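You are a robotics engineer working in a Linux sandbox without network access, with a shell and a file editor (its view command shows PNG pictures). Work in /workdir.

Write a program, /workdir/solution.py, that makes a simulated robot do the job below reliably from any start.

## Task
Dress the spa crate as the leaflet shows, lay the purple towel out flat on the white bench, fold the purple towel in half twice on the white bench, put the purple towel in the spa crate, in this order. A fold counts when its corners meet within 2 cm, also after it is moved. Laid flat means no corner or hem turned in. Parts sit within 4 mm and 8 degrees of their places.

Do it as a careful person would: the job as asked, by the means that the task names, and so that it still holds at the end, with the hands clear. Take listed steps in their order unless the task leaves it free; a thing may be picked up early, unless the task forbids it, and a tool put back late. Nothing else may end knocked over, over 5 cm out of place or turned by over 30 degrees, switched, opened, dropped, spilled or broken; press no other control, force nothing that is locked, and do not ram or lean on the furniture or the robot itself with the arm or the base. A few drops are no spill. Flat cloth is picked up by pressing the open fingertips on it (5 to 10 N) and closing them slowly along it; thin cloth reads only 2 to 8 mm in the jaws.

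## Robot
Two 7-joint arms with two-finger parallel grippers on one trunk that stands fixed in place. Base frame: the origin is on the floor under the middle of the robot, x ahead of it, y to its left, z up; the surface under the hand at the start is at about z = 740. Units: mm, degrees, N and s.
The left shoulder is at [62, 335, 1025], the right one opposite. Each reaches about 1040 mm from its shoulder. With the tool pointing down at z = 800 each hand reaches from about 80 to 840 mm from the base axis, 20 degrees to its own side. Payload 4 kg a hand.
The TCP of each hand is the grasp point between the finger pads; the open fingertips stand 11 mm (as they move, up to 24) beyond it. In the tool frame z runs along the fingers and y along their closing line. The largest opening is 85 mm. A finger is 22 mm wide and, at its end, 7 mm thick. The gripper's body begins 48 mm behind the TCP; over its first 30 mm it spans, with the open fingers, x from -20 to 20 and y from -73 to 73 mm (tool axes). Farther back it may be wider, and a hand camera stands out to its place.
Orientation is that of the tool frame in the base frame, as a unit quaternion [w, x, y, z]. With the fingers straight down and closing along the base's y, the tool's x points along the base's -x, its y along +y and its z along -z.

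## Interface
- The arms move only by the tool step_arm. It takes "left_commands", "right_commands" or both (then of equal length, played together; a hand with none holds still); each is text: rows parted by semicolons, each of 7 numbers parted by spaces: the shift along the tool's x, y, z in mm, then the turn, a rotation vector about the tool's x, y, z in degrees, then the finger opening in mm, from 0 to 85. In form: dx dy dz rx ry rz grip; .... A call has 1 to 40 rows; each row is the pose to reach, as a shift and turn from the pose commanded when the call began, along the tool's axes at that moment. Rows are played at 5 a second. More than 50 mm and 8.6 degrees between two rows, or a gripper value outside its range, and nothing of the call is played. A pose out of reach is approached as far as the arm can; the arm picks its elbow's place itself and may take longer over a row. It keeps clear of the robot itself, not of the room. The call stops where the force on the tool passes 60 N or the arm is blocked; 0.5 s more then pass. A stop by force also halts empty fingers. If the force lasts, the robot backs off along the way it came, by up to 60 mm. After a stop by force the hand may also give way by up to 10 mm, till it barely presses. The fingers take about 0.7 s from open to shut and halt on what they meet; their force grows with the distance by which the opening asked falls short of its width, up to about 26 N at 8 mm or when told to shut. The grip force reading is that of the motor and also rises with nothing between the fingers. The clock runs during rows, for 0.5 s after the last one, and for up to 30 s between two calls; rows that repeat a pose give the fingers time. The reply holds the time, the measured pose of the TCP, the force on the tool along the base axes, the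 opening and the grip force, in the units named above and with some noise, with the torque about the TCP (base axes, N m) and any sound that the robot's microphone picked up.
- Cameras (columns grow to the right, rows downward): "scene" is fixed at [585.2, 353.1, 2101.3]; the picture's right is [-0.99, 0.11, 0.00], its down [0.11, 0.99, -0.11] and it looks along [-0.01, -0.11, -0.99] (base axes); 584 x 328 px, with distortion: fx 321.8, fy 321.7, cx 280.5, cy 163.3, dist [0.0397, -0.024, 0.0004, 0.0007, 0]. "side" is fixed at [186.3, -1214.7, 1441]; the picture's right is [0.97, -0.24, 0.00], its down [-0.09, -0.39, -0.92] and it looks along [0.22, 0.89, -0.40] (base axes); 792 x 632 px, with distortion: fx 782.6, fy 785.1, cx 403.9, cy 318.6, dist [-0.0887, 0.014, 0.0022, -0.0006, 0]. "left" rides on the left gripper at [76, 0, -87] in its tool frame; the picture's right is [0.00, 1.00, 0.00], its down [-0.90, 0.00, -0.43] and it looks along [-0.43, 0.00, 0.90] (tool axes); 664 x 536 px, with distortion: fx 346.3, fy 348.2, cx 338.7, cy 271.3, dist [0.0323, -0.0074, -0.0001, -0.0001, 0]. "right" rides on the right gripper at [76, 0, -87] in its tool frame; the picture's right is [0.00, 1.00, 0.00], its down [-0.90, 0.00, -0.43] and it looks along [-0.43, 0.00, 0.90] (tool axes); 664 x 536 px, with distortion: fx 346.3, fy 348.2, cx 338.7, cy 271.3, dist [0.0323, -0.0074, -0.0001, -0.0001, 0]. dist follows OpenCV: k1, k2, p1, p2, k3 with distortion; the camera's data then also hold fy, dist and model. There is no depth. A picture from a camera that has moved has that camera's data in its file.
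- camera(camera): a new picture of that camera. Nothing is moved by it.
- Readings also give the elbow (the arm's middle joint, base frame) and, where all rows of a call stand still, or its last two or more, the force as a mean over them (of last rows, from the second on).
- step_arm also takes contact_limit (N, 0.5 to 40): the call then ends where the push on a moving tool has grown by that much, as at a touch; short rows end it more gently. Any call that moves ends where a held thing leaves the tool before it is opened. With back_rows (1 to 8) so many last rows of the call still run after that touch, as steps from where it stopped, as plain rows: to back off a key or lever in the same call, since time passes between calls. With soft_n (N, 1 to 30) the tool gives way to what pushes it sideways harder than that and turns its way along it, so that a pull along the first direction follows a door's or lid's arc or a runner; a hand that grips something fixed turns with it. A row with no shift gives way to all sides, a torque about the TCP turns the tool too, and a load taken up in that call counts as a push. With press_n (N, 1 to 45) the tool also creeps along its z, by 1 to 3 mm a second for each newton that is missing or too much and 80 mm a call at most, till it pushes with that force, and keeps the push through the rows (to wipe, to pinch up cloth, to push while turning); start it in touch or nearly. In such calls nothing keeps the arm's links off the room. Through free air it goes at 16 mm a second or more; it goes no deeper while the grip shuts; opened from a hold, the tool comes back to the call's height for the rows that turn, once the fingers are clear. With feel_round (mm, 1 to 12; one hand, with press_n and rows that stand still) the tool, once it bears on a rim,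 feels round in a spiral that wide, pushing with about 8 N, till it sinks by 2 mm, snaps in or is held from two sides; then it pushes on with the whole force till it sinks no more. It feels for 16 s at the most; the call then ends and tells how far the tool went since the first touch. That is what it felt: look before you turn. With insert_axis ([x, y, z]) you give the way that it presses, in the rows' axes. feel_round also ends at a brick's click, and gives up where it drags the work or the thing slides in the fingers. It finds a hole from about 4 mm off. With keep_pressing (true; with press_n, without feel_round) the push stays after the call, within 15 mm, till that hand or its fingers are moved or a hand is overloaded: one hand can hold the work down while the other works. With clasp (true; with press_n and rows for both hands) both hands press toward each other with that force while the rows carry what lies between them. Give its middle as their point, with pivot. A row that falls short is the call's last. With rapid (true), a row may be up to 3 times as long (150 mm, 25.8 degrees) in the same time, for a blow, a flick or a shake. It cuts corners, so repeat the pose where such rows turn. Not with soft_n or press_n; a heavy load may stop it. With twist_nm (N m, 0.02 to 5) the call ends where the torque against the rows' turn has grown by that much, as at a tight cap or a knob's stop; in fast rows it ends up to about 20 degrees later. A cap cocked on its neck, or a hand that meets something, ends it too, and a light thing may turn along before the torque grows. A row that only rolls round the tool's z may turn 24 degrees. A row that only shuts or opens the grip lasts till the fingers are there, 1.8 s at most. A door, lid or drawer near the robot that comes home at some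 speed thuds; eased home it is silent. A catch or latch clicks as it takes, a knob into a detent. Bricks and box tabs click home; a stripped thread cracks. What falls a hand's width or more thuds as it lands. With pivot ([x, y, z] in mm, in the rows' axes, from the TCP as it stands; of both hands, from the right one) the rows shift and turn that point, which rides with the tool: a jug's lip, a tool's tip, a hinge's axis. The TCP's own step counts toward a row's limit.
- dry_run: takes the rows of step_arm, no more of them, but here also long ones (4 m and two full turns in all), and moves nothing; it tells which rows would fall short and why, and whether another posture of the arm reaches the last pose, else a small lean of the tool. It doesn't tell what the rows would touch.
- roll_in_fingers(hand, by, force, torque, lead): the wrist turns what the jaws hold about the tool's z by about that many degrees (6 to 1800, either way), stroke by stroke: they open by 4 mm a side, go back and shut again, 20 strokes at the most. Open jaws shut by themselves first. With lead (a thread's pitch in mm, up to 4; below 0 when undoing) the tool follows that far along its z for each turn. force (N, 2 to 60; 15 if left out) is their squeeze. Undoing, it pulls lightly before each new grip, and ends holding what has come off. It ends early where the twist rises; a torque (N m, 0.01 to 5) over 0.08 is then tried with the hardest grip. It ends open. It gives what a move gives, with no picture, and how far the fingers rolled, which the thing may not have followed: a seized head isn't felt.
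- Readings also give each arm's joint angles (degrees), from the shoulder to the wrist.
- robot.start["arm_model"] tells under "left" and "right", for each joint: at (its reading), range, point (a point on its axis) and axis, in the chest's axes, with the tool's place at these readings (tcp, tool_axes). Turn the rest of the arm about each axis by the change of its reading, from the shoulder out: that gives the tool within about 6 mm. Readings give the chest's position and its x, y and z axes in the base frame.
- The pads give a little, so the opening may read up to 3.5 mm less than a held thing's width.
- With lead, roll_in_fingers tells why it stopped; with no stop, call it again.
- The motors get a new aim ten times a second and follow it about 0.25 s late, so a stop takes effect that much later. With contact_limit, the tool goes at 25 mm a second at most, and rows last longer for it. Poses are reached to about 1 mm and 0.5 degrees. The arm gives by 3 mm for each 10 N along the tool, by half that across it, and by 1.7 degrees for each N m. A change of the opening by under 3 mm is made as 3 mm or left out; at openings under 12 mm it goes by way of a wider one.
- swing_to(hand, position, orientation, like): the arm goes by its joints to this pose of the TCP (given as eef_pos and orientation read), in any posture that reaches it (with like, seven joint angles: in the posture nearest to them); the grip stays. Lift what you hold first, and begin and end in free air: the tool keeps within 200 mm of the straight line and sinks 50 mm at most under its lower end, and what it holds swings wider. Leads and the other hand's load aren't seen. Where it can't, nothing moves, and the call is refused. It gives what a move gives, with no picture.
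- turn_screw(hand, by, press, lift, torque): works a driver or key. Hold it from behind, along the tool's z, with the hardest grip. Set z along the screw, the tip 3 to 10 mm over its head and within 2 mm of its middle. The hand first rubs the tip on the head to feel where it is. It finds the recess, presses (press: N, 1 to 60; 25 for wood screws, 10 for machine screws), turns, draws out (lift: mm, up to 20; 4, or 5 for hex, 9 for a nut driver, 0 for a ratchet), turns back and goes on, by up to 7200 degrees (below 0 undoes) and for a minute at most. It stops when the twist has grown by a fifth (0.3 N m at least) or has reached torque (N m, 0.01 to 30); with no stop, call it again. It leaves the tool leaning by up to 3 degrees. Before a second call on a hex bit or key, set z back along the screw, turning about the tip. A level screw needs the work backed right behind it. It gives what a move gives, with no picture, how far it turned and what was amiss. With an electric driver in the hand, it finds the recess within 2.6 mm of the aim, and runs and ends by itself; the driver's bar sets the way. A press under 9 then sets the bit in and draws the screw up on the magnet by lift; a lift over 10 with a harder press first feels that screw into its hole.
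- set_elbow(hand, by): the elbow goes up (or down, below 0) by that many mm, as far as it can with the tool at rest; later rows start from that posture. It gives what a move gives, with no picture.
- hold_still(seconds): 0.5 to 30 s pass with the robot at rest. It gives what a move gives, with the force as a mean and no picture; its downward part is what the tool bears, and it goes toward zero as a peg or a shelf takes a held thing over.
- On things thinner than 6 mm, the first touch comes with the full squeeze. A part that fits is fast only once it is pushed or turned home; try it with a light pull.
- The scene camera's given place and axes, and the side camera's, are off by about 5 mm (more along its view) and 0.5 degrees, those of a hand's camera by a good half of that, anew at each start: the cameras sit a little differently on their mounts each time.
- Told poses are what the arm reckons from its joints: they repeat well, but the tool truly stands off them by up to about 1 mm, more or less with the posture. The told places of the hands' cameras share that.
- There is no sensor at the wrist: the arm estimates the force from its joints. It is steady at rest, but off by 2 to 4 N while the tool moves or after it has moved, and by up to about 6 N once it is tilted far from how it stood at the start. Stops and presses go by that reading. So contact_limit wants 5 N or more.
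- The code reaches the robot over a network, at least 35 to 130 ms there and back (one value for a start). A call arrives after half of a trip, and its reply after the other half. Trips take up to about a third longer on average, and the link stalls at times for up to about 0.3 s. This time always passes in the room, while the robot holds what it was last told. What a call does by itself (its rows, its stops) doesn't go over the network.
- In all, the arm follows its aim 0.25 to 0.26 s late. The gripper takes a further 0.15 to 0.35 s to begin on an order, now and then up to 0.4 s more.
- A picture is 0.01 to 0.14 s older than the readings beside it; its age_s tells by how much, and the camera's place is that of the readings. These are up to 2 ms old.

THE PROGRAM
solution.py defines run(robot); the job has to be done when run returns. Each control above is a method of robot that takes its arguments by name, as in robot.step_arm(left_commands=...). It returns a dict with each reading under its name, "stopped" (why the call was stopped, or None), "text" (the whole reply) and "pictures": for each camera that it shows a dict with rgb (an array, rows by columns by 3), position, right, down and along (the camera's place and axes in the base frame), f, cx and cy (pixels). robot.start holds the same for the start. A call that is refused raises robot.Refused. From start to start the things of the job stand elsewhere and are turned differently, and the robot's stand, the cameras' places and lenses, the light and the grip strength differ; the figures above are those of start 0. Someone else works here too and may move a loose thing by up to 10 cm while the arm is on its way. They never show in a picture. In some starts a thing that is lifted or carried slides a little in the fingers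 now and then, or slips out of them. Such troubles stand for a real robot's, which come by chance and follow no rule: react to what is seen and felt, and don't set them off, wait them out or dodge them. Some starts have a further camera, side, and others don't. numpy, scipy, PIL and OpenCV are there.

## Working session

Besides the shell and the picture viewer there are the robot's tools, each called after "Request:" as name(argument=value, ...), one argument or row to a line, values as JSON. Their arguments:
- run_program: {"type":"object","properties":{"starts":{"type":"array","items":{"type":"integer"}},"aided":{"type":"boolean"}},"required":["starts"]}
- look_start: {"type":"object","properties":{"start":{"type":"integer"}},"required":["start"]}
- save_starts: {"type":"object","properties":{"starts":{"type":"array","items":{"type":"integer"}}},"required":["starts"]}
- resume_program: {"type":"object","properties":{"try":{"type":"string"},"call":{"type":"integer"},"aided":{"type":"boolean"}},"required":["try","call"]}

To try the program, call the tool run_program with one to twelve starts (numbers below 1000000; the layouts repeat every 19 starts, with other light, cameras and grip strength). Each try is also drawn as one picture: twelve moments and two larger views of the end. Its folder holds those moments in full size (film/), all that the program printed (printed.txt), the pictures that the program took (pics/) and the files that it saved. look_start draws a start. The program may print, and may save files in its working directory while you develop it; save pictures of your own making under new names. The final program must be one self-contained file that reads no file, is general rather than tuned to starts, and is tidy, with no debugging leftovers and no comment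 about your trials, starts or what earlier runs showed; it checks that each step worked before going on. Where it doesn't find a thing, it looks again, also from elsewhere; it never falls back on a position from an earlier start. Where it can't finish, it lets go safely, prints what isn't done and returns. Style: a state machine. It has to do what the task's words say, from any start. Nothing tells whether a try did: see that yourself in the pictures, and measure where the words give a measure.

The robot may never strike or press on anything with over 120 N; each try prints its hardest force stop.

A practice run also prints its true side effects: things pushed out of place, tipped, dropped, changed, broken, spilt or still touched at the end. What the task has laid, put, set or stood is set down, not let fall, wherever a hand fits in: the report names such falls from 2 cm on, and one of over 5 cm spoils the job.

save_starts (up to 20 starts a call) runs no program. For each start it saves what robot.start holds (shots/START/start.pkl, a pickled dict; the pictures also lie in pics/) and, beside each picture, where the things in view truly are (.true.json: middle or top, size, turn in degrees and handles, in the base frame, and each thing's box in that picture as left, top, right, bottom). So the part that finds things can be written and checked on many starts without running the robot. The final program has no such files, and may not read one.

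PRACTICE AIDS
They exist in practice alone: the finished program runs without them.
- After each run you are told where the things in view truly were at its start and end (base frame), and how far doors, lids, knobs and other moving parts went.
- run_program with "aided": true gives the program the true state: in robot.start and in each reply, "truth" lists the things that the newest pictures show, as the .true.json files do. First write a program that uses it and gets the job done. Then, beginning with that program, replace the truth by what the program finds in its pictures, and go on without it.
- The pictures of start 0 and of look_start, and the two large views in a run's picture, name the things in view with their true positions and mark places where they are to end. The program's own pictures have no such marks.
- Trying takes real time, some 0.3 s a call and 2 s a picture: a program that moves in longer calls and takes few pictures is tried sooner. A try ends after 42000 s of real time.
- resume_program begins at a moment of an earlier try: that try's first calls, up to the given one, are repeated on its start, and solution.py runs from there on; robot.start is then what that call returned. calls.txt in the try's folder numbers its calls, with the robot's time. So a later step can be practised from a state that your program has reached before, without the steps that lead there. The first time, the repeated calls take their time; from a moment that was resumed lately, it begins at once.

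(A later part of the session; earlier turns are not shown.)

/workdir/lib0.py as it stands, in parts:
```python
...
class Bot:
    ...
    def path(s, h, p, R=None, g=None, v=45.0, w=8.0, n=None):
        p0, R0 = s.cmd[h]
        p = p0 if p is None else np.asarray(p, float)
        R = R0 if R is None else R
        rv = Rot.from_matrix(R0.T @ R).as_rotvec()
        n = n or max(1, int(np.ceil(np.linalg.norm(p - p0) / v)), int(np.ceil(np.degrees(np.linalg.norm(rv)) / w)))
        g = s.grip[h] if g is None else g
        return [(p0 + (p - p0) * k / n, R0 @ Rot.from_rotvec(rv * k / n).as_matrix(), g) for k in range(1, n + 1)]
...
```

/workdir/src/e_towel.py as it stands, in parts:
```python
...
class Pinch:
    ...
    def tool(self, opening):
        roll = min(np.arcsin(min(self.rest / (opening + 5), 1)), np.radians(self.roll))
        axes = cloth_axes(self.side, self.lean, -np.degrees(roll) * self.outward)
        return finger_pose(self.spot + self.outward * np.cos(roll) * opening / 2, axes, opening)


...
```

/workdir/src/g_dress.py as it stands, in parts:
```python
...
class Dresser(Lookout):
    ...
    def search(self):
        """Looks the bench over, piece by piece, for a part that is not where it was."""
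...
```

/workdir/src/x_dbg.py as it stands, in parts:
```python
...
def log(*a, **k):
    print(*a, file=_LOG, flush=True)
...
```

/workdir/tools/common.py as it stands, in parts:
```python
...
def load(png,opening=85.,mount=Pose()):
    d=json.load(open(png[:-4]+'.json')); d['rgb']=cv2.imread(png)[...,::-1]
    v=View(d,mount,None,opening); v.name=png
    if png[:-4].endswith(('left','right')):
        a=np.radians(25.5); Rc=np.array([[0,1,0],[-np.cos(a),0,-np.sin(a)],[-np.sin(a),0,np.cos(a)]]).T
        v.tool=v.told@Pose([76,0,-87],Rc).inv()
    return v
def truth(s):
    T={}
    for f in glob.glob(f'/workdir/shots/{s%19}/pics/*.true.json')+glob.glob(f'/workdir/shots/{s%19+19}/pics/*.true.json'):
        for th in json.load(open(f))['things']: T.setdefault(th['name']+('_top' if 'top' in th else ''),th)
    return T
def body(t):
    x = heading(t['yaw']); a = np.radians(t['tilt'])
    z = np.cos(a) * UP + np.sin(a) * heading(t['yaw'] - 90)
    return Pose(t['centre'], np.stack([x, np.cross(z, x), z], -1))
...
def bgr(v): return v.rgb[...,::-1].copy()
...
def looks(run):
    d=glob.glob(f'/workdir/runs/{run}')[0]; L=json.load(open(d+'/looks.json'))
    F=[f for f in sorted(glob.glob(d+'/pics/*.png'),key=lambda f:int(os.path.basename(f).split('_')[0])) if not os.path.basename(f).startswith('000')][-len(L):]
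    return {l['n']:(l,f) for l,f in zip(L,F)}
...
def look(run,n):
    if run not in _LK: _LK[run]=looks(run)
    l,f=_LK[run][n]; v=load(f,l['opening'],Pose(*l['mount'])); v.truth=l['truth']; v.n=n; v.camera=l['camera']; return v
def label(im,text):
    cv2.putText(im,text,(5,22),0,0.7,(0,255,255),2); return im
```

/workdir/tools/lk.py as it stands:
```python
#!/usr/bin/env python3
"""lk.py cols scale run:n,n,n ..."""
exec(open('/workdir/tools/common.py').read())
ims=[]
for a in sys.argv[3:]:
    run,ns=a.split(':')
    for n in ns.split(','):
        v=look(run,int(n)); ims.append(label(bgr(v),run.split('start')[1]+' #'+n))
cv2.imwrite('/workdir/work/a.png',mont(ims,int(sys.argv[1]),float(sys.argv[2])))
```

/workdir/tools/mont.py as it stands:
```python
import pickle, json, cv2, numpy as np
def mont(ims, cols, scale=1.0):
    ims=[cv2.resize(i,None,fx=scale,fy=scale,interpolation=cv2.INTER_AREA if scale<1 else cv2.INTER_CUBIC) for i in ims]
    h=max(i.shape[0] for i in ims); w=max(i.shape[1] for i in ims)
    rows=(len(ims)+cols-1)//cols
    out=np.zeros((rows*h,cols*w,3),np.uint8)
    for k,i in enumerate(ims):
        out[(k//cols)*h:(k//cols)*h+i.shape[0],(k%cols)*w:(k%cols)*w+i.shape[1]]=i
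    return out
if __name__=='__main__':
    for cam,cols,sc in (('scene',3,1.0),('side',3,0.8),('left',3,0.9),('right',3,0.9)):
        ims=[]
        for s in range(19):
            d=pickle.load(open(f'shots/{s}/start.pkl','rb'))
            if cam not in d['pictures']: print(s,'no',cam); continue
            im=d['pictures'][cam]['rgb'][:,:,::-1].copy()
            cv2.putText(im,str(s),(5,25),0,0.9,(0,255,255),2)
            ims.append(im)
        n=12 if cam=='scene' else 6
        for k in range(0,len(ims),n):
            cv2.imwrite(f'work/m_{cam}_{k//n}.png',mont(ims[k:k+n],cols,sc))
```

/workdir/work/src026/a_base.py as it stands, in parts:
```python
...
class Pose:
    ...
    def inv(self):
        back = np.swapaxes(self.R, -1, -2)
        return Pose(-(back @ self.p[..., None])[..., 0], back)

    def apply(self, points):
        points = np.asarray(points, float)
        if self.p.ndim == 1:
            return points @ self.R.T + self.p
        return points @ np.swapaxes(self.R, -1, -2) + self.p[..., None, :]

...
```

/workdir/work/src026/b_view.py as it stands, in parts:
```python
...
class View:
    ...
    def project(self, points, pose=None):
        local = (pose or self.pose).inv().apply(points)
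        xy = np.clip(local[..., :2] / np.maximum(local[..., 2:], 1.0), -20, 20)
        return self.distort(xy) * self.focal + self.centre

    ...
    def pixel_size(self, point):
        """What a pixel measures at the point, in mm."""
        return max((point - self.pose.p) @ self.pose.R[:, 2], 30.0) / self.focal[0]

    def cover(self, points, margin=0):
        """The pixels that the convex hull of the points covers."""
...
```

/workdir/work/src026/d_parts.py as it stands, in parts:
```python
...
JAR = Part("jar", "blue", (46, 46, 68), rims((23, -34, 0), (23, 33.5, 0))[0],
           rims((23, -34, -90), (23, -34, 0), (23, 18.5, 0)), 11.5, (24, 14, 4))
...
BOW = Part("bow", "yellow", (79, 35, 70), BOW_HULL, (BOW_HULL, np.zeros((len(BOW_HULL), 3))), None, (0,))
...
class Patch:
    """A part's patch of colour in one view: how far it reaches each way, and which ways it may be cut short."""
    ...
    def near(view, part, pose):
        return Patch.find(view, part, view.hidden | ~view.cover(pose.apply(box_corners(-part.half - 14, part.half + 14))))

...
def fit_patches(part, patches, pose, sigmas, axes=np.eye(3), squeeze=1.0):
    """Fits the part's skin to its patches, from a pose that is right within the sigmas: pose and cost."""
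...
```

```bash
cd /workdir && cat src/x_dbg.py; cat work/exp025.py; cat exp.py; cat src/y_run.py
```

```text
import time as _time, json as _json, traceback as _tb
_LOG = open('log.txt', 'a')
np.set_printoptions(suppress=True, linewidth=200, precision=1)
def log(*a, **k):
    print(*a, file=_LOG, flush=True)
T0 = _time.time()
KNOWN = {}; LOOKS = []; CALLS = [0]
NAMES = {'jar': 'bath salts jar', 'bottle': 'citrus lotion bottle', 'candle': 'red votive candle', 'soap': 'guest soap', 'bow': 'yellow clip bow'}
def body(t):
    x = heading(t['yaw']); a = np.radians(t['tilt'])
    z = np.cos(a) * UP + np.sin(a) * heading(t['yaw'] - 90)
    return Pose(t['centre'], np.stack([x, np.cross(z, x), z], -1))
class Spy:
    def __init__(self, robot):
        self._r = robot; self.start = robot.start; self.Refused = robot.Refused; self.learn(robot.start); self.t = 0
    def learn(self, r):
        for t in r.get('truth', []):
            if 'centre' in t: KNOWN[t['name']] = t
    def __getattr__(self, name):
        def call(**k):
            CALLS[0] += 1
            try: r = getattr(self._r, name)(**k)
            except self.Refused as e: log('    REFUSED', name, str(e)[:150]); raise
            self.learn(r); self.t = r.get('time', self.t); text = r.get('text', '')
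            flags = [w for w in ('out of reach', 'leant', 'left the tool', 'heard') if w in text]
            if (r.get('stopped') or flags) and name != 'set_elbow':
                hands = [h for h in HANDS if h + '_commands' in k or k.get('hand') == h]
                log('    #%d %s' % (CALLS[0], name), (r.get('stopped') or '').replace('stopped in ', '').replace('the force on the tool changed', 'touch')[:42], flags, [l for l in text.split('\n') if 'heard' in l or 'leant' in l][:1], *[(h[0], r[h + '_eef_pos'], r[h + '_force'], r[h + '_opening']) for h in hands])
            if 'left_elbow' in r and norm(np.array(r['left_elbow']) - (-221, 418, 1436)) < 240: log('    elbow #%d' % CALLS[0], r['left_elbow'], r['left_eef_pos'])
            if name == 'swing_to' and self.t > 14: log('    #%d' % CALLS[0], name, k.get('hand'))
            return r
        return call
_look = Rig.look
def look(self, camera):
    v = _look(self, camera); v.n = CALLS[0]
    m = self.mount.get(camera, Pose())
    LOOKS.append(dict(n=v.n, camera=camera, opening=v.opening, mount=[m.p.tolist(), m.R.tolist()], truth=dict(KNOWN)))
    _json.dump(LOOKS, open('looks.json', 'w'))
    return v
Rig.look = look
def err(part, pose):
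    t = KNOWN.get(NAMES[part.name])
    if not t or pose is None: return 'none' if pose is None else str(pose.p)
    B = body(t); return 'err %s dz %.0f dx %.0f' % (pose.p - B.p, angle_between(pose.R[:, 2], B.R[:, 2]), 0 if part.round else angle_between(pose.R[:, 0], B.R[:, 0]))
_follow = follow_part
def follow_part(part, view, pose, *a, **k):
    r = _follow(part, view, pose, *a, **k)
    log('    follow #%d' % view.n, part.name, 'from', err(part, pose), '->', err(part, r)); return r
_pose_part = pose_part
def pose_part(part, patches):
    r = _pose_part(part, patches); t = KNOWN.get(NAMES[part.name])
    bad = t and (norm(r[0].p - t['centre']) > 4 or angle_between(r[0].R[:, 2], body(t).R[:, 2]) > 8)
    if bad and r[1] and len(patches) > 1 or part is getattr(JOB[0], 'part', None): log('    pose', [p.view.n for p in patches], part.name, err(part, r[0]), r[1], 'BAD' if bad else '')
    return r
_fit_crate = fit_crate
def fit_crate(views, crate, calibrate=False, covers=None):
    r = _fit_crate(views, crate, calibrate, covers); t = KNOWN.get('spa crate')
    if len(views) == 3 or (not calibrate and (r[2] < 0.75 * r[3] or r[2] < 70 or t and norm(r[0].p[:2] - t['centre'][:2]) > 2)):
        log('    crate', [v.n for v in views], 'err', (r[0].p - t['centre'])[:2] if t else r[0].p, 'share %d/%d' % r[2:], *(['mount', r[1].p] if calibrate else []))
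    return r
JOB = [None]
def drive(job, state, limit=520):
    JOB[0] = job
    try:
        while state and job.rig.robot.t < limit:
            extra = ''
            if state.__name__ == 'take':
                t = job.transfer; a = job.scene.loose[job.part] @ t.grasp
                extra = '%s merit %.0f seat %s lean %.0f open %.0f hold %s %s' % (t.hand, t.merit, t.to_seat, angle_between(a.R[:, 2], -UP), t.take_opening, t.grasp.p, '' if t.to_seat else t.goal.p)
            if state.__name__ not in ('choose_part', 'plan', 'study', 'let_down', 'hold_up', 'measure_fold'):
                log('%s #%d t=%.0f real=%.0f' % (state.__name__, CALLS[0], job.rig.robot.t, _time.time() - T0), getattr(getattr(job, 'part', None), 'name', ''), extra)
            try: state = state()
            except Lost:
                log('  LOST at', [l.strip().split(', ', 1)[1] for l in _tb.format_exc().splitlines() if 'File' in l][1:], [job.rig.opening(h) for h in HANDS]); state = job.let_down
    except Exception:
        log(''.join(_tb.format_exc().splitlines(True)[-6:]))
def dress_report():
    c = KNOWN.get('spa crate')
    if not c: return
    C = Pose(at(c['centre'], 740), turn(UP, c['yaw']))
    for p in PARTS:
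        t = KNOWN.get(NAMES[p.name])
        if t: d = (C @ p.seat()).inv() @ body(t); log('RESULT', p.name, d.p, 'tilt', t['tilt'], '' if p.round else 'yaw %.0f' % wrap(d.yaw, 360 if p is BOW else 180))

import os as _os
import re as _re
_m = _re.search(r'(\d+)_start(\d+)', _os.getcwd()); RUN, START = (int(_m.group(1)), int(_m.group(2))) if _m else (0, 1)
def tcorners():
    t = KNOWN.get('purple towel'); return np.array(t['own_corners']) if t else np.zeros((4, 3))
def tw():
    t = KNOWN.get('purple towel')
    return 'T %s open %.2f top %.0f' % (' '.join('%d,%d,%d' % (c[0], c[1], c[2] - 740) for c in t['own_corners']), t['lies_open'], t['top_z'] - 740) if t else ''
def gaps():
    k = tcorners(); return 'gaps ' + ' '.join('%d%d:%.0f' % (i, j, norm((k[i] - k[j])[:2])) for i, j in combinations(range(4), 2) if norm(k[i] - k[j]) < 90)
LAYERS = [0, 1, 2, 3]
def pack_frame(o):
    F = o.box[0]; q = F.inv().apply(tcorners()).mean(0)
    return F.R[:, 0] * np.sign(q[0]), F.R[:, 1] * (np.sign(q[1]) if abs(q[1]) > 40 else 1)
def offsets(o):
    k = tcorners()[LAYERS]; x, y = pack_frame(o); f = lambda d, s=1: '%+.0f,%+.0f' % (d @ x, s * d @ y)
    if norm(k[0] - k[3]) > 200: return 'STRIP far %s near %s z %s' % (f(k[1] - k[0]), f(k[2] - k[3], -1), k[:, 2] - 740)
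    return 'PACK %.0f  %s z %s' % (max(norm((a - b)[:2]) for a in k for b in k), ' '.join(f(c - k[0]) for c in k[1:]), k[:, 2] - 740)
def which(p):
    k = tcorners(); d = norm((k - p)[:, :2] if p[2] < 760 else k - p); return 'c%d@%.0f' % (d.argmin(), d.min())
_see = TowelHands.see_towel
def see_towel(self):
    o = _see(self); pair, d = o.long_edge()
    if not self.folds and o.is_flat(): LAYERS[:] = [norm(tcorners() - o.corners()[i].place).argmin() for i in (3, 1, 0, 2)]
    log('  see #%d a%.3f box %s' % (CALLS[0], o.area / LONG / SHORT, o.box[1].round()), *([offsets(o)] if self.folds else ['doubt %.1f' % d, [which(t.place) for t in pair or ()], tw()]))
    return o
TowelHands.see_towel = see_towel
_pinch = TowelHands.pinch
def pinch(self, pinches, **k):
    text = ['%s %s %s lean %.0f/%.0f m%.0f' % (h[0], p.spot[:2].round(), which(p.spot), p.lean, p.roll, p.merit) for h, p in pinches.items()]
    try: _pinch(self, pinches, **k)
    finally: log('  pinch #%d' % CALLS[0], text, [self.rig.opening(h) for h in pinches])
TowelHands.pinch = pinch
_mis = Outline.mismatch
def mismatch(self, view, place):
    m = _mis(self, view, place)
    if m > 0.1: log('    mismatch #%d %.2f' % (view.n, m))
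    return m
Outline.mismatch = mismatch
_lowest = lowest_point
def lowest_point(views, top):
    r = _lowest(views, top); k = tcorners(); k = k[k[:, 2].argmin()]; log('    lowest #%d' % CALLS[0], k, 'err', None if r is None else (r - k).round()); return r
_release = TowelHands.release
def release(self, ways, *a, **k):
    log('  release #%d' % CALLS[0], [(h[0], self.held_point(h).round(), self.rig.opening(h), self.rig.force(h).round()) for h in ways]); _release(self, ways, *a, **k)
TowelHands.release = release
_plan_lay = plan_lay
def plan_lay(*a):
    f = _plan_lay(*a); log('  lay at', f.p[:2], '%.0f' % f.yaw); return f
def towel_only(job):
    def start():
        job.survey(); sc = job.scene
        job.towel_place, sc.towel, sc.loose = sc.towel.pose.p, None, {}
        sc.seated = {p: p.seat() for p in PARTS}; job.check_job = None
        return job.study
    return start


def near_ids(job, m):
    k = tcorners()[LAYERS]
    return k if job.folds == 2 else k[[0, 1]] if norm(k[0] - m.under) < norm(k[3] - m.under) else k[[3, 2]]
def f2(v): return '%+.0f,%+.0f' % tuple(v)
_layers = Folder.see_layers
def see_layers(self, m, floor=0):
    r = _layers(self, m, floor); k = near_ids(self, m); low = (k[:self.folds] @ m.outs.T).max(0)
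    log('    layers #%d f%d try%d' % (CALLS[0], self.folds, m.tries), 'TRUE', *[f2(m.outs @ (c - k[0])) for c in k[1:]], 'max %.0f' % max(norm((a - b)[:2]) for a in k for b in k), 'z', (k[:, 2] - 740).astype(int), 'undererr', f2(m.outs @ m.under - low),
        *(['NONE'] if r is None else ['toperr', f2(m.outs @ (m.top - k[-1])), 'proud', f2(r), 'true', f2((k @ m.outs.T).max(0) - m.outs @ k[-1])]))
    return r
Folder.see_layers = see_layers
_under = Folder.see_under
def see_under(self, hand, m, z, within):
    r = _under(self, hand, m, z, within); k = tcorners(); k = k[(k[:, 2] < 762) & (norm((k - m.under)[:, :2]) < 60)]
    log('    under #%d' % CALLS[0], hand[0], r, *[f2(m.outs @ (m.under - c)) for c in k]); return r
Folder.see_under = see_under
def run(robot):
    K = [1, 4, 3, 5, 6, 8, 9, 11, 12, 14, 17, 18].index(START)
    job = Job(Spy(robot)); N = Counter(); rig = job.rig
    f1, f2, f3 = job.fold_lengthwise, job.fold_across, job.stow
    def staged(f, way, **layers):
        STAGE[0] = way, layers
        try: return f()
        finally: STAGE[0] = None
    def fold_lengthwise():
        n = K + N['f1']; N['f1'] += 1; N['a1'] = 0
        TUNE['open1'], TUNE['flap1'] = ((48, 27), (31, 34))[n % 2]; TUNE['lean1'] = (16, 28)[n // 2 % 2]; log('TUNE', TUNE['open1'], TUNE['lean1'])
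        return staged(f1, job.outline.box[0].R[:, 0], left=[1, 0], right=[2, 3])
    def top_pinches(ahead, left, k, opening):
        spots = {h: at(k[i] - 24 * s * left - BITE * ahead, 748) for h, i, s in (('left', 1, 1), ('right', 2, -1))}
        return {h: plan_pinch(rig.arms[h], job.obstacles(), p, ahead, opening) for h, p in spots.items()}
    def adjust1():
        N['a1'] += 1; ahead, left = job.outline.box[0].R.T[:2]; k = tcorners()[LAYERS]
        pinches = top_pinches(ahead, left, k, 48); log('  ADJ1 z 8 high 1'); job.under = dict(left=at(k[0], 740), right=at(k[3], 740))
        def act():
            job.pinch(pinches)
            job.carry({h: [(at(p.spot - 45 * ahead, 812), p.side, 0 * UP)] for h, p in pinches.items()}, 18)
            job.close_fold(pinches, ahead, left, 29)
        staged(act, ahead, left=[1, 0], right=[2, 3])
        return job.study
    def unfold1():
        N['u'] += 1; ahead, left = job.outline.box[0].R.T[:2]; k = tcorners()[LAYERS]
        pinches = top_pinches(ahead, left, k, 48); job.pinch(pinches)
        if max(map(rig.opening, HANDS)) > 6.5: log('  two layers'); N['u'] -= 0.6; raise Lost
        job.carry({h: [(at(p.spot, 740) - b * ahead + u * UP, p.side, sw * ahead) for b, u, sw in ((20, 40, 0), (100, 92, 0), (150, 75, 5), (200, 38, 6), (213, 17, 6), (213, 4, 6))] for h, p in pinches.items()}, 18)
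        job.release({h: -ahead for h in HANDS}, BITE + 13, 12); job.folds = 0
        return job.study
    def fold_across():
        k = tcorners()[LAYERS]; ahead, left = job.outline.box[0].R.T[:2]
        close_views(job, (k[0], k[3]))
        e = max(norm((k[1] - k[0] - 7 * left)[:2]), norm((k[2] - k[3] - 13 * left)[:2]))
        if N['u'] < 2.5 and rig.robot.t < 410: return unfold1
        if N['a1'] < 2 and e > 8 and rig.robot.t < 540: return adjust1
        TUNE['lean2'] = (14, 26)[K % 2]; log('TUNE', TUNE['lean2'])
        return staged(f2, left, left=[2, 3, 1, 0])
    def tune3():
        TUNE['lean3'], TUNE['tip3'], TUNE['z3'] = ((18, 0, 13), (-15, 15, 10), (0, 12, 22))[(K + N['s']) % 3]; log('TUNE', TUNE['lean3'], TUNE['tip3'], TUNE['z3'])
    def bench_stow():
        tune3(); N['s'] += 1; x, y = pack_frame(job.outline); F, size = job.outline.box; c = job.outline.square_corner(job.outline.corners()[3].place, (x, y), 40)
        c = job.outline.corners()[3].place if c is None else c; spot = c - 40 * x - 64 * y; depth = size[1] - 64
        p = plan_pinch(rig.arms['left'], job.obstacles(), spot, y, 77, 16)
        def act():
            job.pinch({'left': p}, least=9)
            job.carry({'left': [(spot + (70 - depth) * y + (depth + m) * UP, p.side, 0 * UP) for m in (0, 110)]}, 20)
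            st = (depth - 12, depth + 50), (depth - 12, depth + 5), (depth - 50, depth - 25), (50, 60), (6, 28), (0, TUNE['z3'])
            job.carry({'left': [(spot - b * y + h * UP, p.side, TUNE['lean3'] * (b < 51) * y) for b, h in st]}, 15)
            job.release({'left': y}, 52, TUNE['tip3'])
        staged(act, y, left=[0, 1, 2, 3])
        return job.study
    def stow():
        close_views(job, [tcorners().mean(0)], (0, 35))
        if N['s'] < 3 and rig.robot.t < 650: return bench_stow
        tune3()
        return f3()
    def done():
        close_views(job, [tcorners().mean(0)], (0, 35))
    job.fold_lengthwise, job.fold_across, job.stow, job.check_stowed = fold_lengthwise, fold_across, stow, done
    drive(job, towel_only(job), 730); log('END t=%.0f' % job.rig.robot.t, tw(), gaps())
def run(robot):
    job = Job(Spy(robot))
    drive(job, job.survey, 1150); dress_report(); log('END t=%.0f' % job.rig.robot.t, tw(), gaps())


def run(robot):
    job = Job(robot)
    try:
        job.run()
        print("Done: the crate is dressed and the folded towel lies in it.")
    except (GiveUp, robot.Refused) as reason:
        print("Stopped: %s. Not done: %s." % (reason, "; ".join(job.undone()) or "the last check"))
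        job.let_all_go()
```

```bash
cd /workdir && cat tools/common.py | head -50; for s in 20 26; do echo == $s; grep -v "crate \[" runs/027_start$s/log.txt | tail -22 | cut -c1-170 | awk 'NR<=9 || NR>=17'; done; python - <<'E'
import json
L=json.load(open('runs/027_start20/looks.json'))
for k,v in L[-1]['truth'].items(): print(k, {a:v[a] for a in ('centre','yaw','tilt') if a in v})
E
```

```text
import pickle, json, glob, sys, os, time
sys.path.insert(0,'/workdir/tools')
from mont import mont
for _f in sorted(glob.glob('/workdir/src/[a-w]_*.py')):
    exec(compile(open(_f).read(), _f, 'exec'))
def load(png,opening=85.,mount=Pose()):
    d=json.load(open(png[:-4]+'.json')); d['rgb']=cv2.imread(png)[...,::-1]
    v=View(d,mount,None,opening); v.name=png
    if png[:-4].endswith(('left','right')):
        a=np.radians(25.5); Rc=np.array([[0,1,0],[-np.cos(a),0,-np.sin(a)],[-np.sin(a),0,np.cos(a)]]).T
        v.tool=v.told@Pose([76,0,-87],Rc).inv()
    return v
def truth(s):
    T={}
    for f in glob.glob(f'/workdir/shots/{s%19}/pics/*.true.json')+glob.glob(f'/workdir/shots/{s%19+19}/pics/*.true.json'):
        for th in json.load(open(f))['things']: T.setdefault(th['name']+('_top' if 'top' in th else ''),th)
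    return T
def body(t):
    x = heading(t['yaw']); a = np.radians(t['tilt'])
    z = np.cos(a) * UP + np.sin(a) * heading(t['yaw'] - 90)
    return Pose(t['centre'], np.stack([x, np.cross(z, x), z], -1))
def flat(t): return Pose(at(t['centre'],740),turn(UP,t['yaw']))
def bgr(v): return v.rgb[...,::-1].copy()
np.set_printoptions(suppress=True,linewidth=170,precision=2)

if os.path.exists('/workdir/work/a.png'): os.remove('/workdir/work/a.png')

def looks(run):
    d=glob.glob(f'/workdir/runs/{run}')[0]; L=json.load(open(d+'/looks.json'))
    F=[f for f in sorted(glob.glob(d+'/pics/*.png'),key=lambda f:int(os.path.basename(f).split('_')[0])) if not os.path.basename(f).startswith('000')][-len(L):]
    return {l['n']:(l,f) for l,f in zip(L,F)}
_LK={}
def look(run,n):
    if run not in _LK: _LK[run]=looks(run)
    l,f=_LK[run][n]; v=load(f,l['opening'],Pose(*l['mount'])); v.truth=l['truth']; v.n=n; v.camera=l['camera']; return v
def label(im,text):
    cv2.putText(im,text,(5,22),0,0.7,(0,255,255),2); return im
== 20
inspect #155 t=307 real=809 soap 
    pose [157, 159] soap err [-0.3  1.8 -0.4] dz 180 dx 180 True BAD
    pose [157, 159] bow err [-1.1  4.3 -0.1] dz 2 dx 2 True BAD
inspect #159 t=312 real=826 soap 
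    pose [163, 161] soap err [-0.6  2.  -0.4] dz 180 dx 180 True BAD
    pose [163, 161] bow err [-1.1  4.3 -0.1] dz 1 dx 1 True BAD
inspect #163 t=318 real=843 soap 
    pose [165, 167] soap err [-0.4  2.  -0.5] dz 180 dx 180 True BAD
    pose [165, 167] bow err [-1.2  4.6 -0.1] dz 2 dx 2 True BAD
RESULT jar [ 1.3 -0.4  0. ] tilt 0 
RESULT bottle [0.8 0.9 0. ] tilt 0 
RESULT candle [0.5 0.2 0. ] tilt 0 
RESULT soap [-81.3 150.2 -29. ] tilt 90 yaw -45
RESULT bow [-408.7  202.2  -38. ] tilt 80 yaw -102
END t=324 T 485,409,5 581,363,6 748,367,8 516,456,43 open 0.28 top 56 gaps 03:56
== 26
    pose [211, 213] bow err [-2.3 -1.2 -3.9] dz 11 dx 3 True BAD
inspect #213 t=418 real=1147 bow 
    pose [217, 215] bow err [-2.5 -1.3 -3.9] dz 11 dx 3 True BAD
inspect #217 t=422 real=1160 bow 
    pose [219, 221] bow err [-2.7 -0.9 -3.9] dz 11 dx 2 True BAD
inspect #221 t=425 real=1172 bow 
    pose [225, 223] bow err [-2.6 -1.5 -3.9] dz 11 dx 3 True BAD
inspect #225 t=429 real=1185 bow 
    pose [227, 229] bow err [-2.6 -1.1 -3.9] dz 11 dx 3 True BAD
RESULT jar [-0.8 -0.3  0. ] tilt 0 
RESULT bottle [-1.2 -1.   0. ] tilt 0 
RESULT candle [-0.7 -0.9  0. ] tilt 0 
RESULT soap [ 0.7 -0.4  0. ] tilt 0 yaw 0
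RESULT bow [ -8.3 499.6 -42. ] tilt 91 yaw 56
END t=433 T 529,401,6 618,361,5 731,317,4 563,440,60 open 0.27 top 60 gaps 03:52
spa crate {'centre': [497.0, 96.0, 758.0], 'yaw': 95.0, 'tilt': 0}
citrus lotion bottle {'centre': [412.0, -10.0, 803.0], 'yaw': 8.0, 'tilt': 0}
bath salts jar {'centre': [475.0, -4.0, 782.0], 'yaw': 23.0, 'tilt': 0}
guest soap {'centre': [394.0, -94.0, 753.0], 'yaw': 50.0, 'tilt': 90}
red votive candle {'centre': [598.0, 6.0, 773.0], 'yaw': 32.0, 'tilt': 0}
yellow clip bow {'centre': [450.0, -218.0, 761.0], 'yaw': -7.0, 'tilt': 80}
purple towel {'centre': [600.0, 444.0, 760.0]}
tulle frill {'centre': [339.0, -638.0, 971.0]}
lilac gift bag back handle {'centre': [545.0, -727.0, 1002.0], 'yaw': -91.0, 'tilt': 2}
lilac gift bag front handle {'centre': [510.0, -736.0, 997.0], 'yaw': -89.0, 'tilt': 3}
fern gift bag back handle {'centre': [317.0, -650.0, 1009.0], 'yaw': -90.0, 'tilt': 4}
peony gift bag back handle {'centre': [472.0, -755.0, 1022.0], 'yaw': -92.0, 'tilt': 2}
lilac gift bow {'centre': [492.0, -754.0, 1000.0], 'yaw': -89.0, 'tilt': 3}
fern gift bag front handle {'centre': [271.0, -655.0, 1003.0], 'yaw': -88.0, 'tilt': 2}
bottle cap {'centre': [294.0, -616.0, 914.0], 'yaw': -83.0, 'tilt': 0}
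fern gift bow {'centre': [253.0, -659.0, 986.0], 'yaw': -88.0, 'tilt': 2}
spa goods board {'centre': [553.0, -172.0, 753.0], 'yaw': -94.0, 'tilt': 0}
artificial plant {'centre': [775.0, -647.0, 1061.0], 'yaw': -90.0, 'tilt': 0}
smoked glass vase {'centre': [809.0, -641.0, 885.0], 'yaw': -90.0, 'tilt': 0}
wicker lantern {'centre': [809.0, -641.0, 894.0], 'yaw': -90.0, 'tilt': 0}
body cream tube {'centre': [520.0, -706.0, 864.0], 'yaw': -81.0, 'tilt': 0}
candle lid {'centre': [627.0, -719.0, 836.0], 'yaw': -68.0, 'tilt': 0}
jar candle {'centre': [627.0, -719.0, 799.0], 'yaw': -68.0, 'tilt': 0}
spa crate leaflet {'centre': [881.0, 249.0, 873.0], 'yaw': -89.0, 'tilt': 0}
shower gel bottle {'centre': [294.0, -616.0, 837.0], 'yaw': -83.0, 'tilt': 0}
```

```bash
cd /workdir && grep -n "bow" runs/027_start19/log.txt | head -12 | cut -c1-150; grep -A14 "^seat.*bow" runs/027_start19/log.txt | head -22 | cut -c1-190; python tools/lk.py 3 0.5 027_start20:165,167 027_start26:227,229
```

```text
6:    pose [29, 31] bow err [ 3.8  3.2 -7.9] dz 63 dx 64 True BAD
52:inspect #175 t=345 real=938 bow 
53:    pose [178, 180] bow err [-1.2 -0.8 -0.1] dz 1 dx 1 True 
54:take #180 t=359 real=972 bow right merit 183 seat False lean 5 open 85 hold [-0.   8.9  1.6] [615. -20. 753.]
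55:    follow #183 bow from err [-1.2 -0.8 -0.1] dz 1 dx 1 -> err [ 0.1 -0.6  0.2] dz 1 dx 1
56:set_down #188 t=375 real=1014 bow 
58:inspect #194 t=390 real=1058 bow 
59:    pose [196, 198] bow err [-0.7 -0.7 -0.1] dz 1 dx 1 True 
60:take #198 t=400 real=1084 bow right merit 185 seat True lean 50 open 85 hold [-0.   8.9  1.6] 
61:    follow #200 bow from err [-0.7 -0.7 -0.1] dz 1 dx 1 -> err [ 0.1 -1.  -0. ] dz 1 dx 1
62:bring_to_seat #205 t=420 real=1149 bow 
64:seat #210 t=427 real=1180 bow 
seat #210 t=427 real=1180 bow 
    follow #213 bow from err [ 3.9  1.  -3.1] dz 3 dx 5 -> none
    #215 step_arm row 10 (right hand): touch by as much as w [] [] ('r', [540.1, 278.5, 810.0], [-0.6, 0.4, 0.7], 78.4)
    #218 step_arm row 10 (right hand): touch by as much as w [] [] ('r', [540.2, 278.2, 810.0], [-0.6, -1.1, 0.9], 78.4)
    #221 step_arm row 10 (right hand): touch by as much as w [] [] ('r', [541.7, 279.5, 810.6], [-1.8, -0.3, 1.0], 78.0)
check_part #228 t=458 real=1277 bow 
inspect #237 t=472 real=1321 bow 
    pose [241, 243] bow err [-3.2 -1.4 -5.9] dz 53 dx 18 False BAD
    pose [241, 243, 246] bow err [-1.5 -1.6 -5.9] dz 54 dx 19 False BAD
    pose [243, 246, 248] bow err [ 1.2  0.7 -5.9] dz 56 dx 25 False BAD
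search #248 t=505 real=1407 bow 
    pose [252, 254] bow err [-0.8 -0.1 -5.9] dz 53 dx 17 False BAD
inspect #254 t=527 real=1456 bow 
    pose [259, 257] bow err [ 1.  -0.6 -5.9] dz 52 dx 11 False BAD
    pose [261, 259, 257] bow err [-2.3 -3.9 -4.9] dz 54 dx 156 False BAD
```

View /workdir/work/a.png

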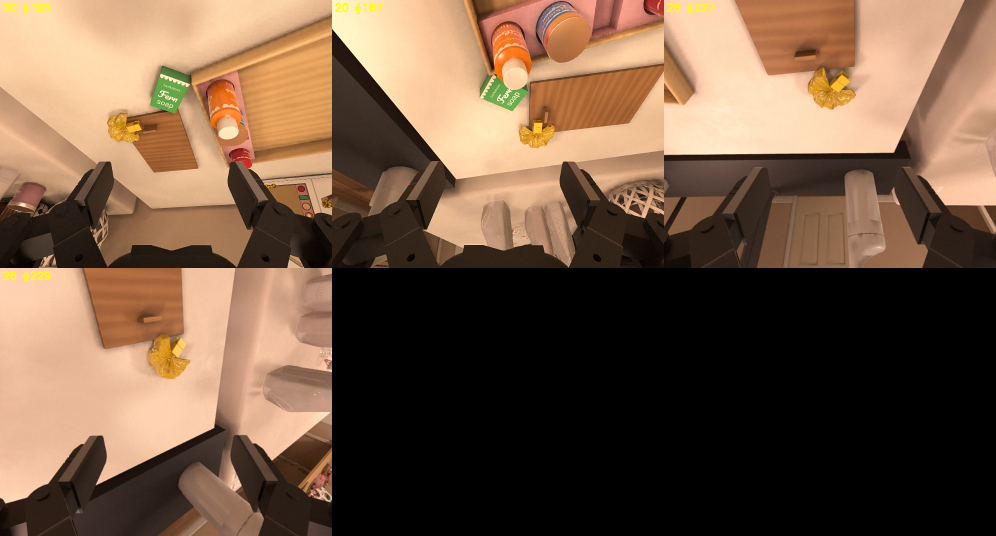

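```bash
cd /workdir && python - <<'E'
import glob,re
for f in sorted(glob.glob('runs/0[12]*_start*/log.txt')):
    L=open(f).read().split('\n')
    for i,l in enumerate(L):
        if l.startswith('seat ') and 'bow' in l:
            take=[x for x in L[:i] if x.startswith('take')][-1]; out=[]
            j=i+1
            while j<len(L) and L[j].startswith(' '):
                x=L[j]
                if 'follow' in x: out.append('F'+(re.findall(r'-> (none|err \[.*?\])',x) or ['?'])[0].replace('err',''))
                elif 'step_arm' in x:
                    m=re.search(r"\('[rl]', \[(.*?)\], \[(.*?)\], (.*?)\)",x); out.append(('SNAP' if 'snap' in x else '')+('t' if 'touch' in x else '-')+m.group(1).split(', ')[2][1:]+'/'+m.group(3)[:2])
                j+=1
            nxt=[x.split()[0] for x in L[j:] if x and not x.startswith(' ')][:2]
            if f[5:8]>='014': print(f[5:-8].replace('_start',':'), re.search(r'lean \d+',take).group(0), *out, *nxt)
E
```

```text
017:1 lean 45 F [0.8 0.6 0.8] SNAP-97.9/78 check_part turn_to_towel
018:0 lean 45 Fnone t08.2/78 t08.2/78 check_part turn_to_towel
018:12 lean 45 F [ 1.1 -1.8  0.3] t09.6/78 t09.8/78 check_part turn_to_towel
018:13 lean 55 F [ 0.4 -0.9  1.3] SNAPt99.5/78 check_part turn_to_towel
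018:14 lean 45 F [ 0.1 -1.   4.3] SNAPt00.0/78 t00.3/78 t00.2/78 t00.5/78 t00.3/78 t00.7/78 t00.7/78 put_back inspect
018:15 lean 45 Fnone check_part turn_to_towel
018:16 lean 55 F [-0.7  0.7  2.1] SNAPt96.9/78 check_part turn_to_towel
018:17 lean 45 Fnone check_part turn_to_towel
018:18 lean 45 F [ 0.5 -0.1  0.3] check_part turn_to_towel
018:2 lean 50 F [0.7 1.1 1.7] SNAPt98.6/78 check_part turn_to_towel
018:3 lean 50 F [2.5 0.2 1. ] check_part inspect
018:4 lean 55 F [ 4.7  2.3 -1. ] check_part inspect
018:7 lean 55 F [-0.3 -0.4  1.7] SNAPt98.4/78 check_part turn_to_towel
027:19 lean 50 Fnone t10.0/78 t10.0/78 t10.6/78 check_part inspect
027:21 lean 50 F [-1.8  2.   0.5] t10.6/78 t10.4/78 SNAP-98.5/78 check_part turn_to_towel
027:22 lean 50 F [-1.  -0.4  0.7] SNAP-97.1/78 check_part turn_to_towel
027:23 lean 45 F [-0.7 -0.2 -1.3] check_part turn_to_towel
027:29 lean 45 Fnone t08.8/78 SNAP-96.4/78 check_part turn_to_towel
027:31 lean 45 F [-0.7  0.2  1.4] SNAP-01.9/78 check_part turn_to_towel
027:32 lean 55 F [-0.3 -0.4  2.1] t09.4/78 SNAPt97.7/78 check_part turn_to_towel
027:33 lean 45 Fnone t11.5/78 t11.5/78 SNAP-98.6/78 check_part turn_to_towel
027:34 lean 55 F [ 1.  -0.7  1.1] t06.1/78 t00.0/78 check_part turn_to_towel
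027:35 lean 55 F [-0.5 -1.8  1.4] SNAP-95.6/78 check_part turn_to_towel
```

```bash
cd /workdir && cat > work/t6.py <<'E'
import sys; sys.path.insert(0,'tools')
from common import *
import re
ims=[]
for run in ['027_start19','027_start29','027_start33','027_start21','027_start32','027_start34']:
    L=open(f'runs/{run}/log.txt').read().split('\n')
    i=[k for k,l in enumerate(L) if l.startswith('seat ') and 'bow' in l][0]
    l=[x for x in L[i:] if 'follow' in x][0]; n=int(re.search(r'#(\d+)',l).group(1)); v=look(run,n)
    B=body(v.truth['yellow clip bow']); p=Patch.near(v,BOW,B)
    pose,cost=fit_patches(BOW,[p],B,(0.05,0.5,2,0.05,0.05,0.5),v.tool.R,(v.opening+.5)/79)
    print(run,l[16:],'| from truth: cost %.0f'%cost,pose.p-B.p,'in hand',(v.tool.inv()@B).p, 'tilt',v.truth['yellow clip bow']['tilt'])
    im=bgr(v); im[p.mask&~ndimage.binary_erosion(p.mask)]=(255,0,0)
    for q in v.project(B.apply(BOW.hull)): cv2.circle(im,tuple(int(x) for x in q),2,(0,0,255),-1)
    ims.append(label(np.ascontiguousarray(im[200:500,170:510]),run[-2:]))
cv2.imwrite('work/a.png',np.vstack([np.hstack(ims[:3]),np.hstack(ims[3:])]))
E
python work/t6.py
```

```text
027_start19 bow from err [ 3.9  1.  -3.1] dz 3 dx 5 -> none | from truth: cost 17 [-0.57 -0.95  1.49] in hand [-5.39  1.37  0.83] tilt 3
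027_start29 bow from err [ 2.6  0.  -3.5] dz 3 dx 1 -> none | from truth: cost 27 [-0.9  -0.31  1.37] in hand [-6.92  1.41  1.06] tilt 3
027_start33 bow from err [-2.3  2.2 -1.7] dz 2 dx 2 -> none | from truth: cost 20 [ 0.55 -0.34  0.93] in hand [ 4.5  -0.68  3.73] tilt 2
027_start21 bow from err [-3.5  1.5 -2. ] dz 1 dx 2 -> err [-1.8  2.   0.5] dz 1 dx 1 | from truth: cost 18 [0.5  0.36 0.64] in hand [-5.35  1.36  1.54] tilt 1
027_start32 bow from err [ 0.9  1.5 -2.7] dz 1 dx 1 -> err [-0.3 -0.4  2.1] dz 1 dx 1 | from truth: cost 18 [-0.61 -0.78  2.13] in hand [-6.91 -0.21  1.57] tilt 1
027_start34 bow from err [ 1.4  0.8 -2.3] dz 6 dx 4 -> err [ 1.  -0.7  1.1] dz 6 dx 3 | from truth: cost 23 [ 0.78 -0.82  1.42] in hand [-7.73  1.82  3.37] tilt 6
```

View /workdir/work/a.png

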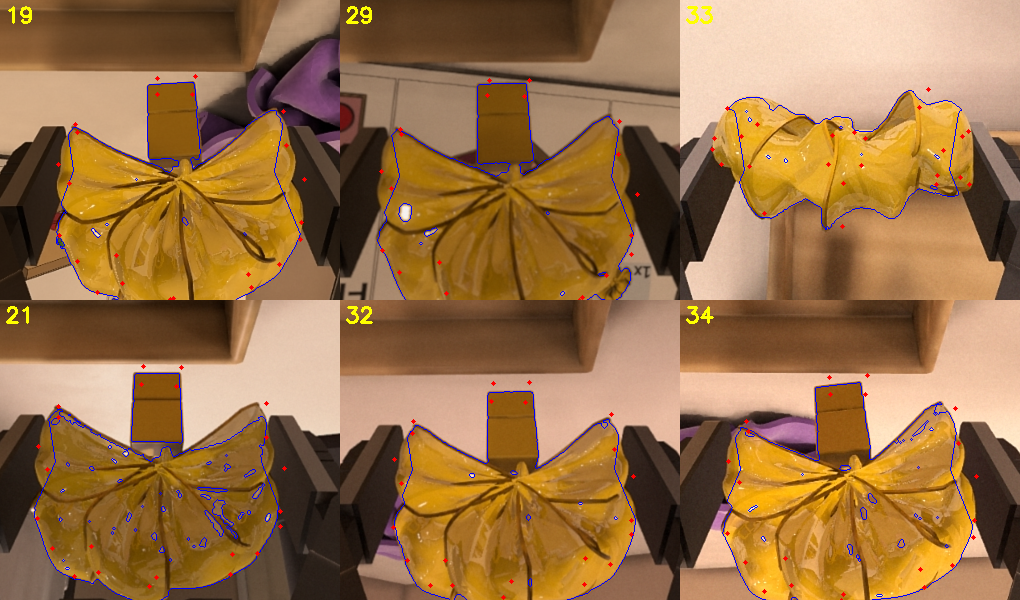

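```bash
cd /workdir && awk '/^turn_to_towel/{exit} {print}' runs/027_start34/log.txt | grep -v "crate \[\|follow" | sed 's/real=[0-9]* //; s/ hold \[[^]]*\]//; s/step_arm row//; s/touch by as much as w \[\] \[\]/T/' | cut -c1-120 | awk 'NR>22' | grep -v "^inspect\|pose .*True $" | head -60; grep -A12 "^check_job" runs/027_start31/log.txt | head -12 | cut -c1-150
```

```text
    #90  12 (right hand): T ('r', [633.8, 74.7, 806.4], [-1.1, -0.3, 2.6], 46.1)
check_part #93 t=193 jar 
take #105 t=222 bottle right merit 215 seat True lean 8 open 68 
bring_to_seat #111 t=238 bottle 
seat #115 t=242 bottle 
    #119  11 (right hand): T ('r', [622.1, 13.8, 822.9], [-1.8, -1.0, 2.5], 38.1)
    #122  12 (right hand): T ('r', [622.0, 15.0, 823.0], [-1.3, -0.1, 1.2], 38.1)
    #125  10 (right hand): T ('r', [619.2, 11.7, 823.0], [-0.5, -0.3, 2.4], 38.1)
    #128  11 (right hand): T ('r', [622.8, 11.4, 823.2], [-2.2, -0.8, 2.6], 38.1)
    #131  11 (right hand): T ('r', [619.1, 14.5, 823.0], [-1.4, -0.2, 2.4], 38.1)
    #134  5 (right hand): touch by as much as wa [] [] ('r', [624.7, 17.7, 841.0], [-1.7, -0.8, 1.8], 38.1)
    #137  12 (right hand): T ('r', [617.4, 10.5, 823.1], [-2.0, -0.6, 1.5], 38.1)
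put_back #138 t=283 bottle 
    #142  8 (right hand): touch by as much as wa [] [] ('r', [709.5, -228.0, 828.4], [-0.8, -0.3, 3.1], 38.1)
take #150 t=306 bottle right merit 215 seat True lean 7 open 68 
bring_to_seat #157 t=323 bottle 
seat #161 t=327 bottle 
    #165  12 (right hand): T ('r', [616.4, 10.2, 818.2], [-1.2, -0.8, 2.1], 38.4)
check_part #168 t=342 bottle 
take #177 t=355 candle right merit 177 seat False lean 7 open 68 [300. 225. 760.]
set_down #184 t=373 candle 
take #196 t=401 candle right merit 179 seat True lean 30 open 68 
bring_to_seat #202 t=412 candle 
seat #207 t=418 candle 
    #211  8 (right hand): touch by as much as wa [] [] ('r', [640.8, 196.1, 815.4], [-1.2, 0.8, 1.0], 39.3)
    #214  8 (right hand): touch by as much as wa [] [] ('r', [642.9, 195.4, 817.5], [-3.0, 1.2, 1.8], 39.3)
    #217  12 (right hand): T ('r', [639.9, 195.5, 805.5], [0.3, 1.7, 3.2], 39.3)
check_part #220 t=442 candle 
take #231 t=460 soap right merit 172 seat True lean 38 open 78 
bring_to_seat #237 t=472 soap 
seat #243 t=481 soap 
    #247  7 (right hand): touch by as much as wa [] [] ('r', [642.7, 132.1, 825.5], [-2.5, -0.4, 2.3], 50.0)
    #250  6 (right hand): touch by as much as wa [] [] ('r', [643.4, 134.9, 825.7], [-2.7, -2.1, 1.4], 50.0)
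    #253  12 (right hand): T ('r', [641.5, 129.7, 809.4], [-2.3, -0.1, 2.2], 50.0)
    #256  5 (right hand): touch by as much as wa [] [] ('r', [645.3, 131.2, 825.3], [-3.1, -0.7, 1.9], 50.0)
    #259  5 (right hand): touch by as much as wa [] [] ('r', [639.4, 133.4, 827.2], [-2.4, -1.0, 2.3], 50.0)
    #262  5 (right hand): touch by as much as wa [] [] ('r', [643.9, 136.8, 825.9], [-2.5, -0.6, 2.9], 50.0)
    #265  11 (right hand): T ('r', [641.5, 128.4, 809.4], [-2.0, 0.7, 3.3], 50.0)
put_back #266 t=516 soap 
take #278 t=538 soap right merit 172 seat True lean 23 open 78 
bring_to_seat #285 t=553 soap 
seat #290 t=559 soap 
    #294  10 (right hand): T ('r', [641.8, 131.4, 812.5], [-2.3, -0.3, 2.9], 50.0)
    #297  4 (right hand): touch by as much as wa [] [] ('r', [643.7, 134.0, 829.5], [-1.8, -0.6, 1.7], 50.0)
    #300  10 (right hand): T ('r', [641.0, 129.3, 812.5], [-1.5, -1.5, 2.5], 50.0)
    #303  11 (right hand): T ('r', [643.9, 130.5, 812.5], [-1.7, -0.1, 1.8], 50.0)
    #306  10 (right hand): T ('r', [639.9, 131.4, 812.5], [-0.7, -1.3, 2.6], 50.0)
    #309  5 (right hand): touch by as much as wa [] [] ('r', [643.8, 135.6, 829.6], [-2.9, -2.5, 0.0], 50.0)
    #312  4 (right hand): touch by as much as wa [] [] ('r', [641.5, 128.2, 827.2], [-0.9, 1.2, 2.5], 50.0)
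put_back #313 t=595 soap 
    #318  8 (right hand): touch by as much as wa [] [] ('r', [592.2, -110.6, 812.5], [-0.8, -0.9, 1.2], 50.0)
take #326 t=620 soap right merit 173 seat True lean 23 open 78 
bring_to_seat #333 t=636 soap 
seat #338 t=642 soap 
check_part #345 t=657 soap 
take #354 t=671 bow right merit 194 seat False lean 10 open 85 [ 510. -300.  753.]
set_down #361 t=690 bow 
    #364  8 (right hand): touch by as much as wa [] [] ('r', [509.9, -299.9, 767.2], [-1.2, -0.3, 0.8], 49.6)
take #371 t=707 bow left merit 194 seat True lean 55 open 85 
bring_to_seat #379 t=729 bow 
check_job #430 t=894 real=3855  
inspect #436 t=901 real=3876 jar 
    pose [441, 444] jar err [-1.3 -0.1 -8. ] dz 0 dx 0 True BAD
take #444 t=926 real=3932 jar right merit 196 seat True lean 0 open 74 hold [ 0.  0. 24.] 
    follow #446 jar from err [-1.3 -0.1 -8. ] dz 0 dx 0 -> err [-2.8  4.  -6.9] dz 1 dx 0
bring_to_seat #450 t=943 real=3972 jar 
seat #455 t=949 real=3991 jar 
check_part #462 t=963 real=4029 jar 
turn_to_towel #466 t=967 real=4041  
  see #471 a0.261 box [147. 210.] PACK 7  -5,+5 -1,+3 -2,+2 z [ 8. 13. 19. 26.]
check_stowed #471 t=975 real=4059  
    layers #475 f2 try0 TRUE +4,-6 +3,-2 +1,-2 max 7 z [ 8 13 19 26] undererr +0,+11 toperr -1,+2 proud +3,+4 true +2,+2
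```

```bash
cd /workdir && sed -n '/^class View/,/^class Grid/p' src/b_view.py | grep -n -A14 "def mask\|^HUES\|^COLOURS" | head -40; grep -n "HUES\|COLOURS" src/b_view.py | head -3; cat > work/t6.py <<'E'
import sys; sys.path.insert(0,'tools')
from common import *
run='027_start31'; ims=[]
for n in [k for k in looks(run) if 430<k<=436]:
    v=look(run,n); B=body(v.truth['bath salts jar']); p=Patch.near(v,JAR,B)
    print(n,p and v.cover(B.apply(JAR.skin[0]), max(2, 2.5 / v.pixel_size(B.p)))[p.mask].mean())
    im=bgr(v)
    if p: im[p.mask&~ndimage.binary_erosion(p.mask)]=(0,255,0)
    c=v.project(B.p).astype(int); ims.append(cv2.getRectSubPix(im,(200,200),(float(c[0]),float(c[1]))))
cv2.imwrite('work/a.png',np.hstack(ims))
E
python work/t6.py
```

```text
75:    def mask(self, colour):
76-        return COLOURS[colour](self.tones["red"], self.tones["blue"]) & (self.rgb.max(-1) > 14)
77-
78-    def steps(self, pixels, normals, reach, covered, tones=None):
79-        """Looks along each normal for the steepest step (a rise of the tone named): where it is, if there is one."""
80-        steps = np.arange(-reach - 2, reach + 2.1, 0.5)
81-        probes = pixels[:, None] + steps[:, None] * normals[:, None]
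82-        probes = probes + np.array([-1.5, 0, 1.5])[:, None, None, None] * (normals[:, ::-1] * [1, -1])[:, None]
83-
84-        def profile(image, order=1):
85-            return ndimage.gaussian_filter1d(sample(image, probes).mean(0), 1.3, order=order) * 2
86-
87-        if tones is None:
88-            slope = norm(np.dstack([profile(self.rgb[..., k]) for k in range(3)])) / (profile(self.rgb[..., 1], 0) + 60)
89-        else:
5:COLOURS = {
95:        return COLOURS[colour](self.tones["red"], self.tones["blue"]) & (self.rgb.max(-1) > 14)
432 None
434 None
436 None
```

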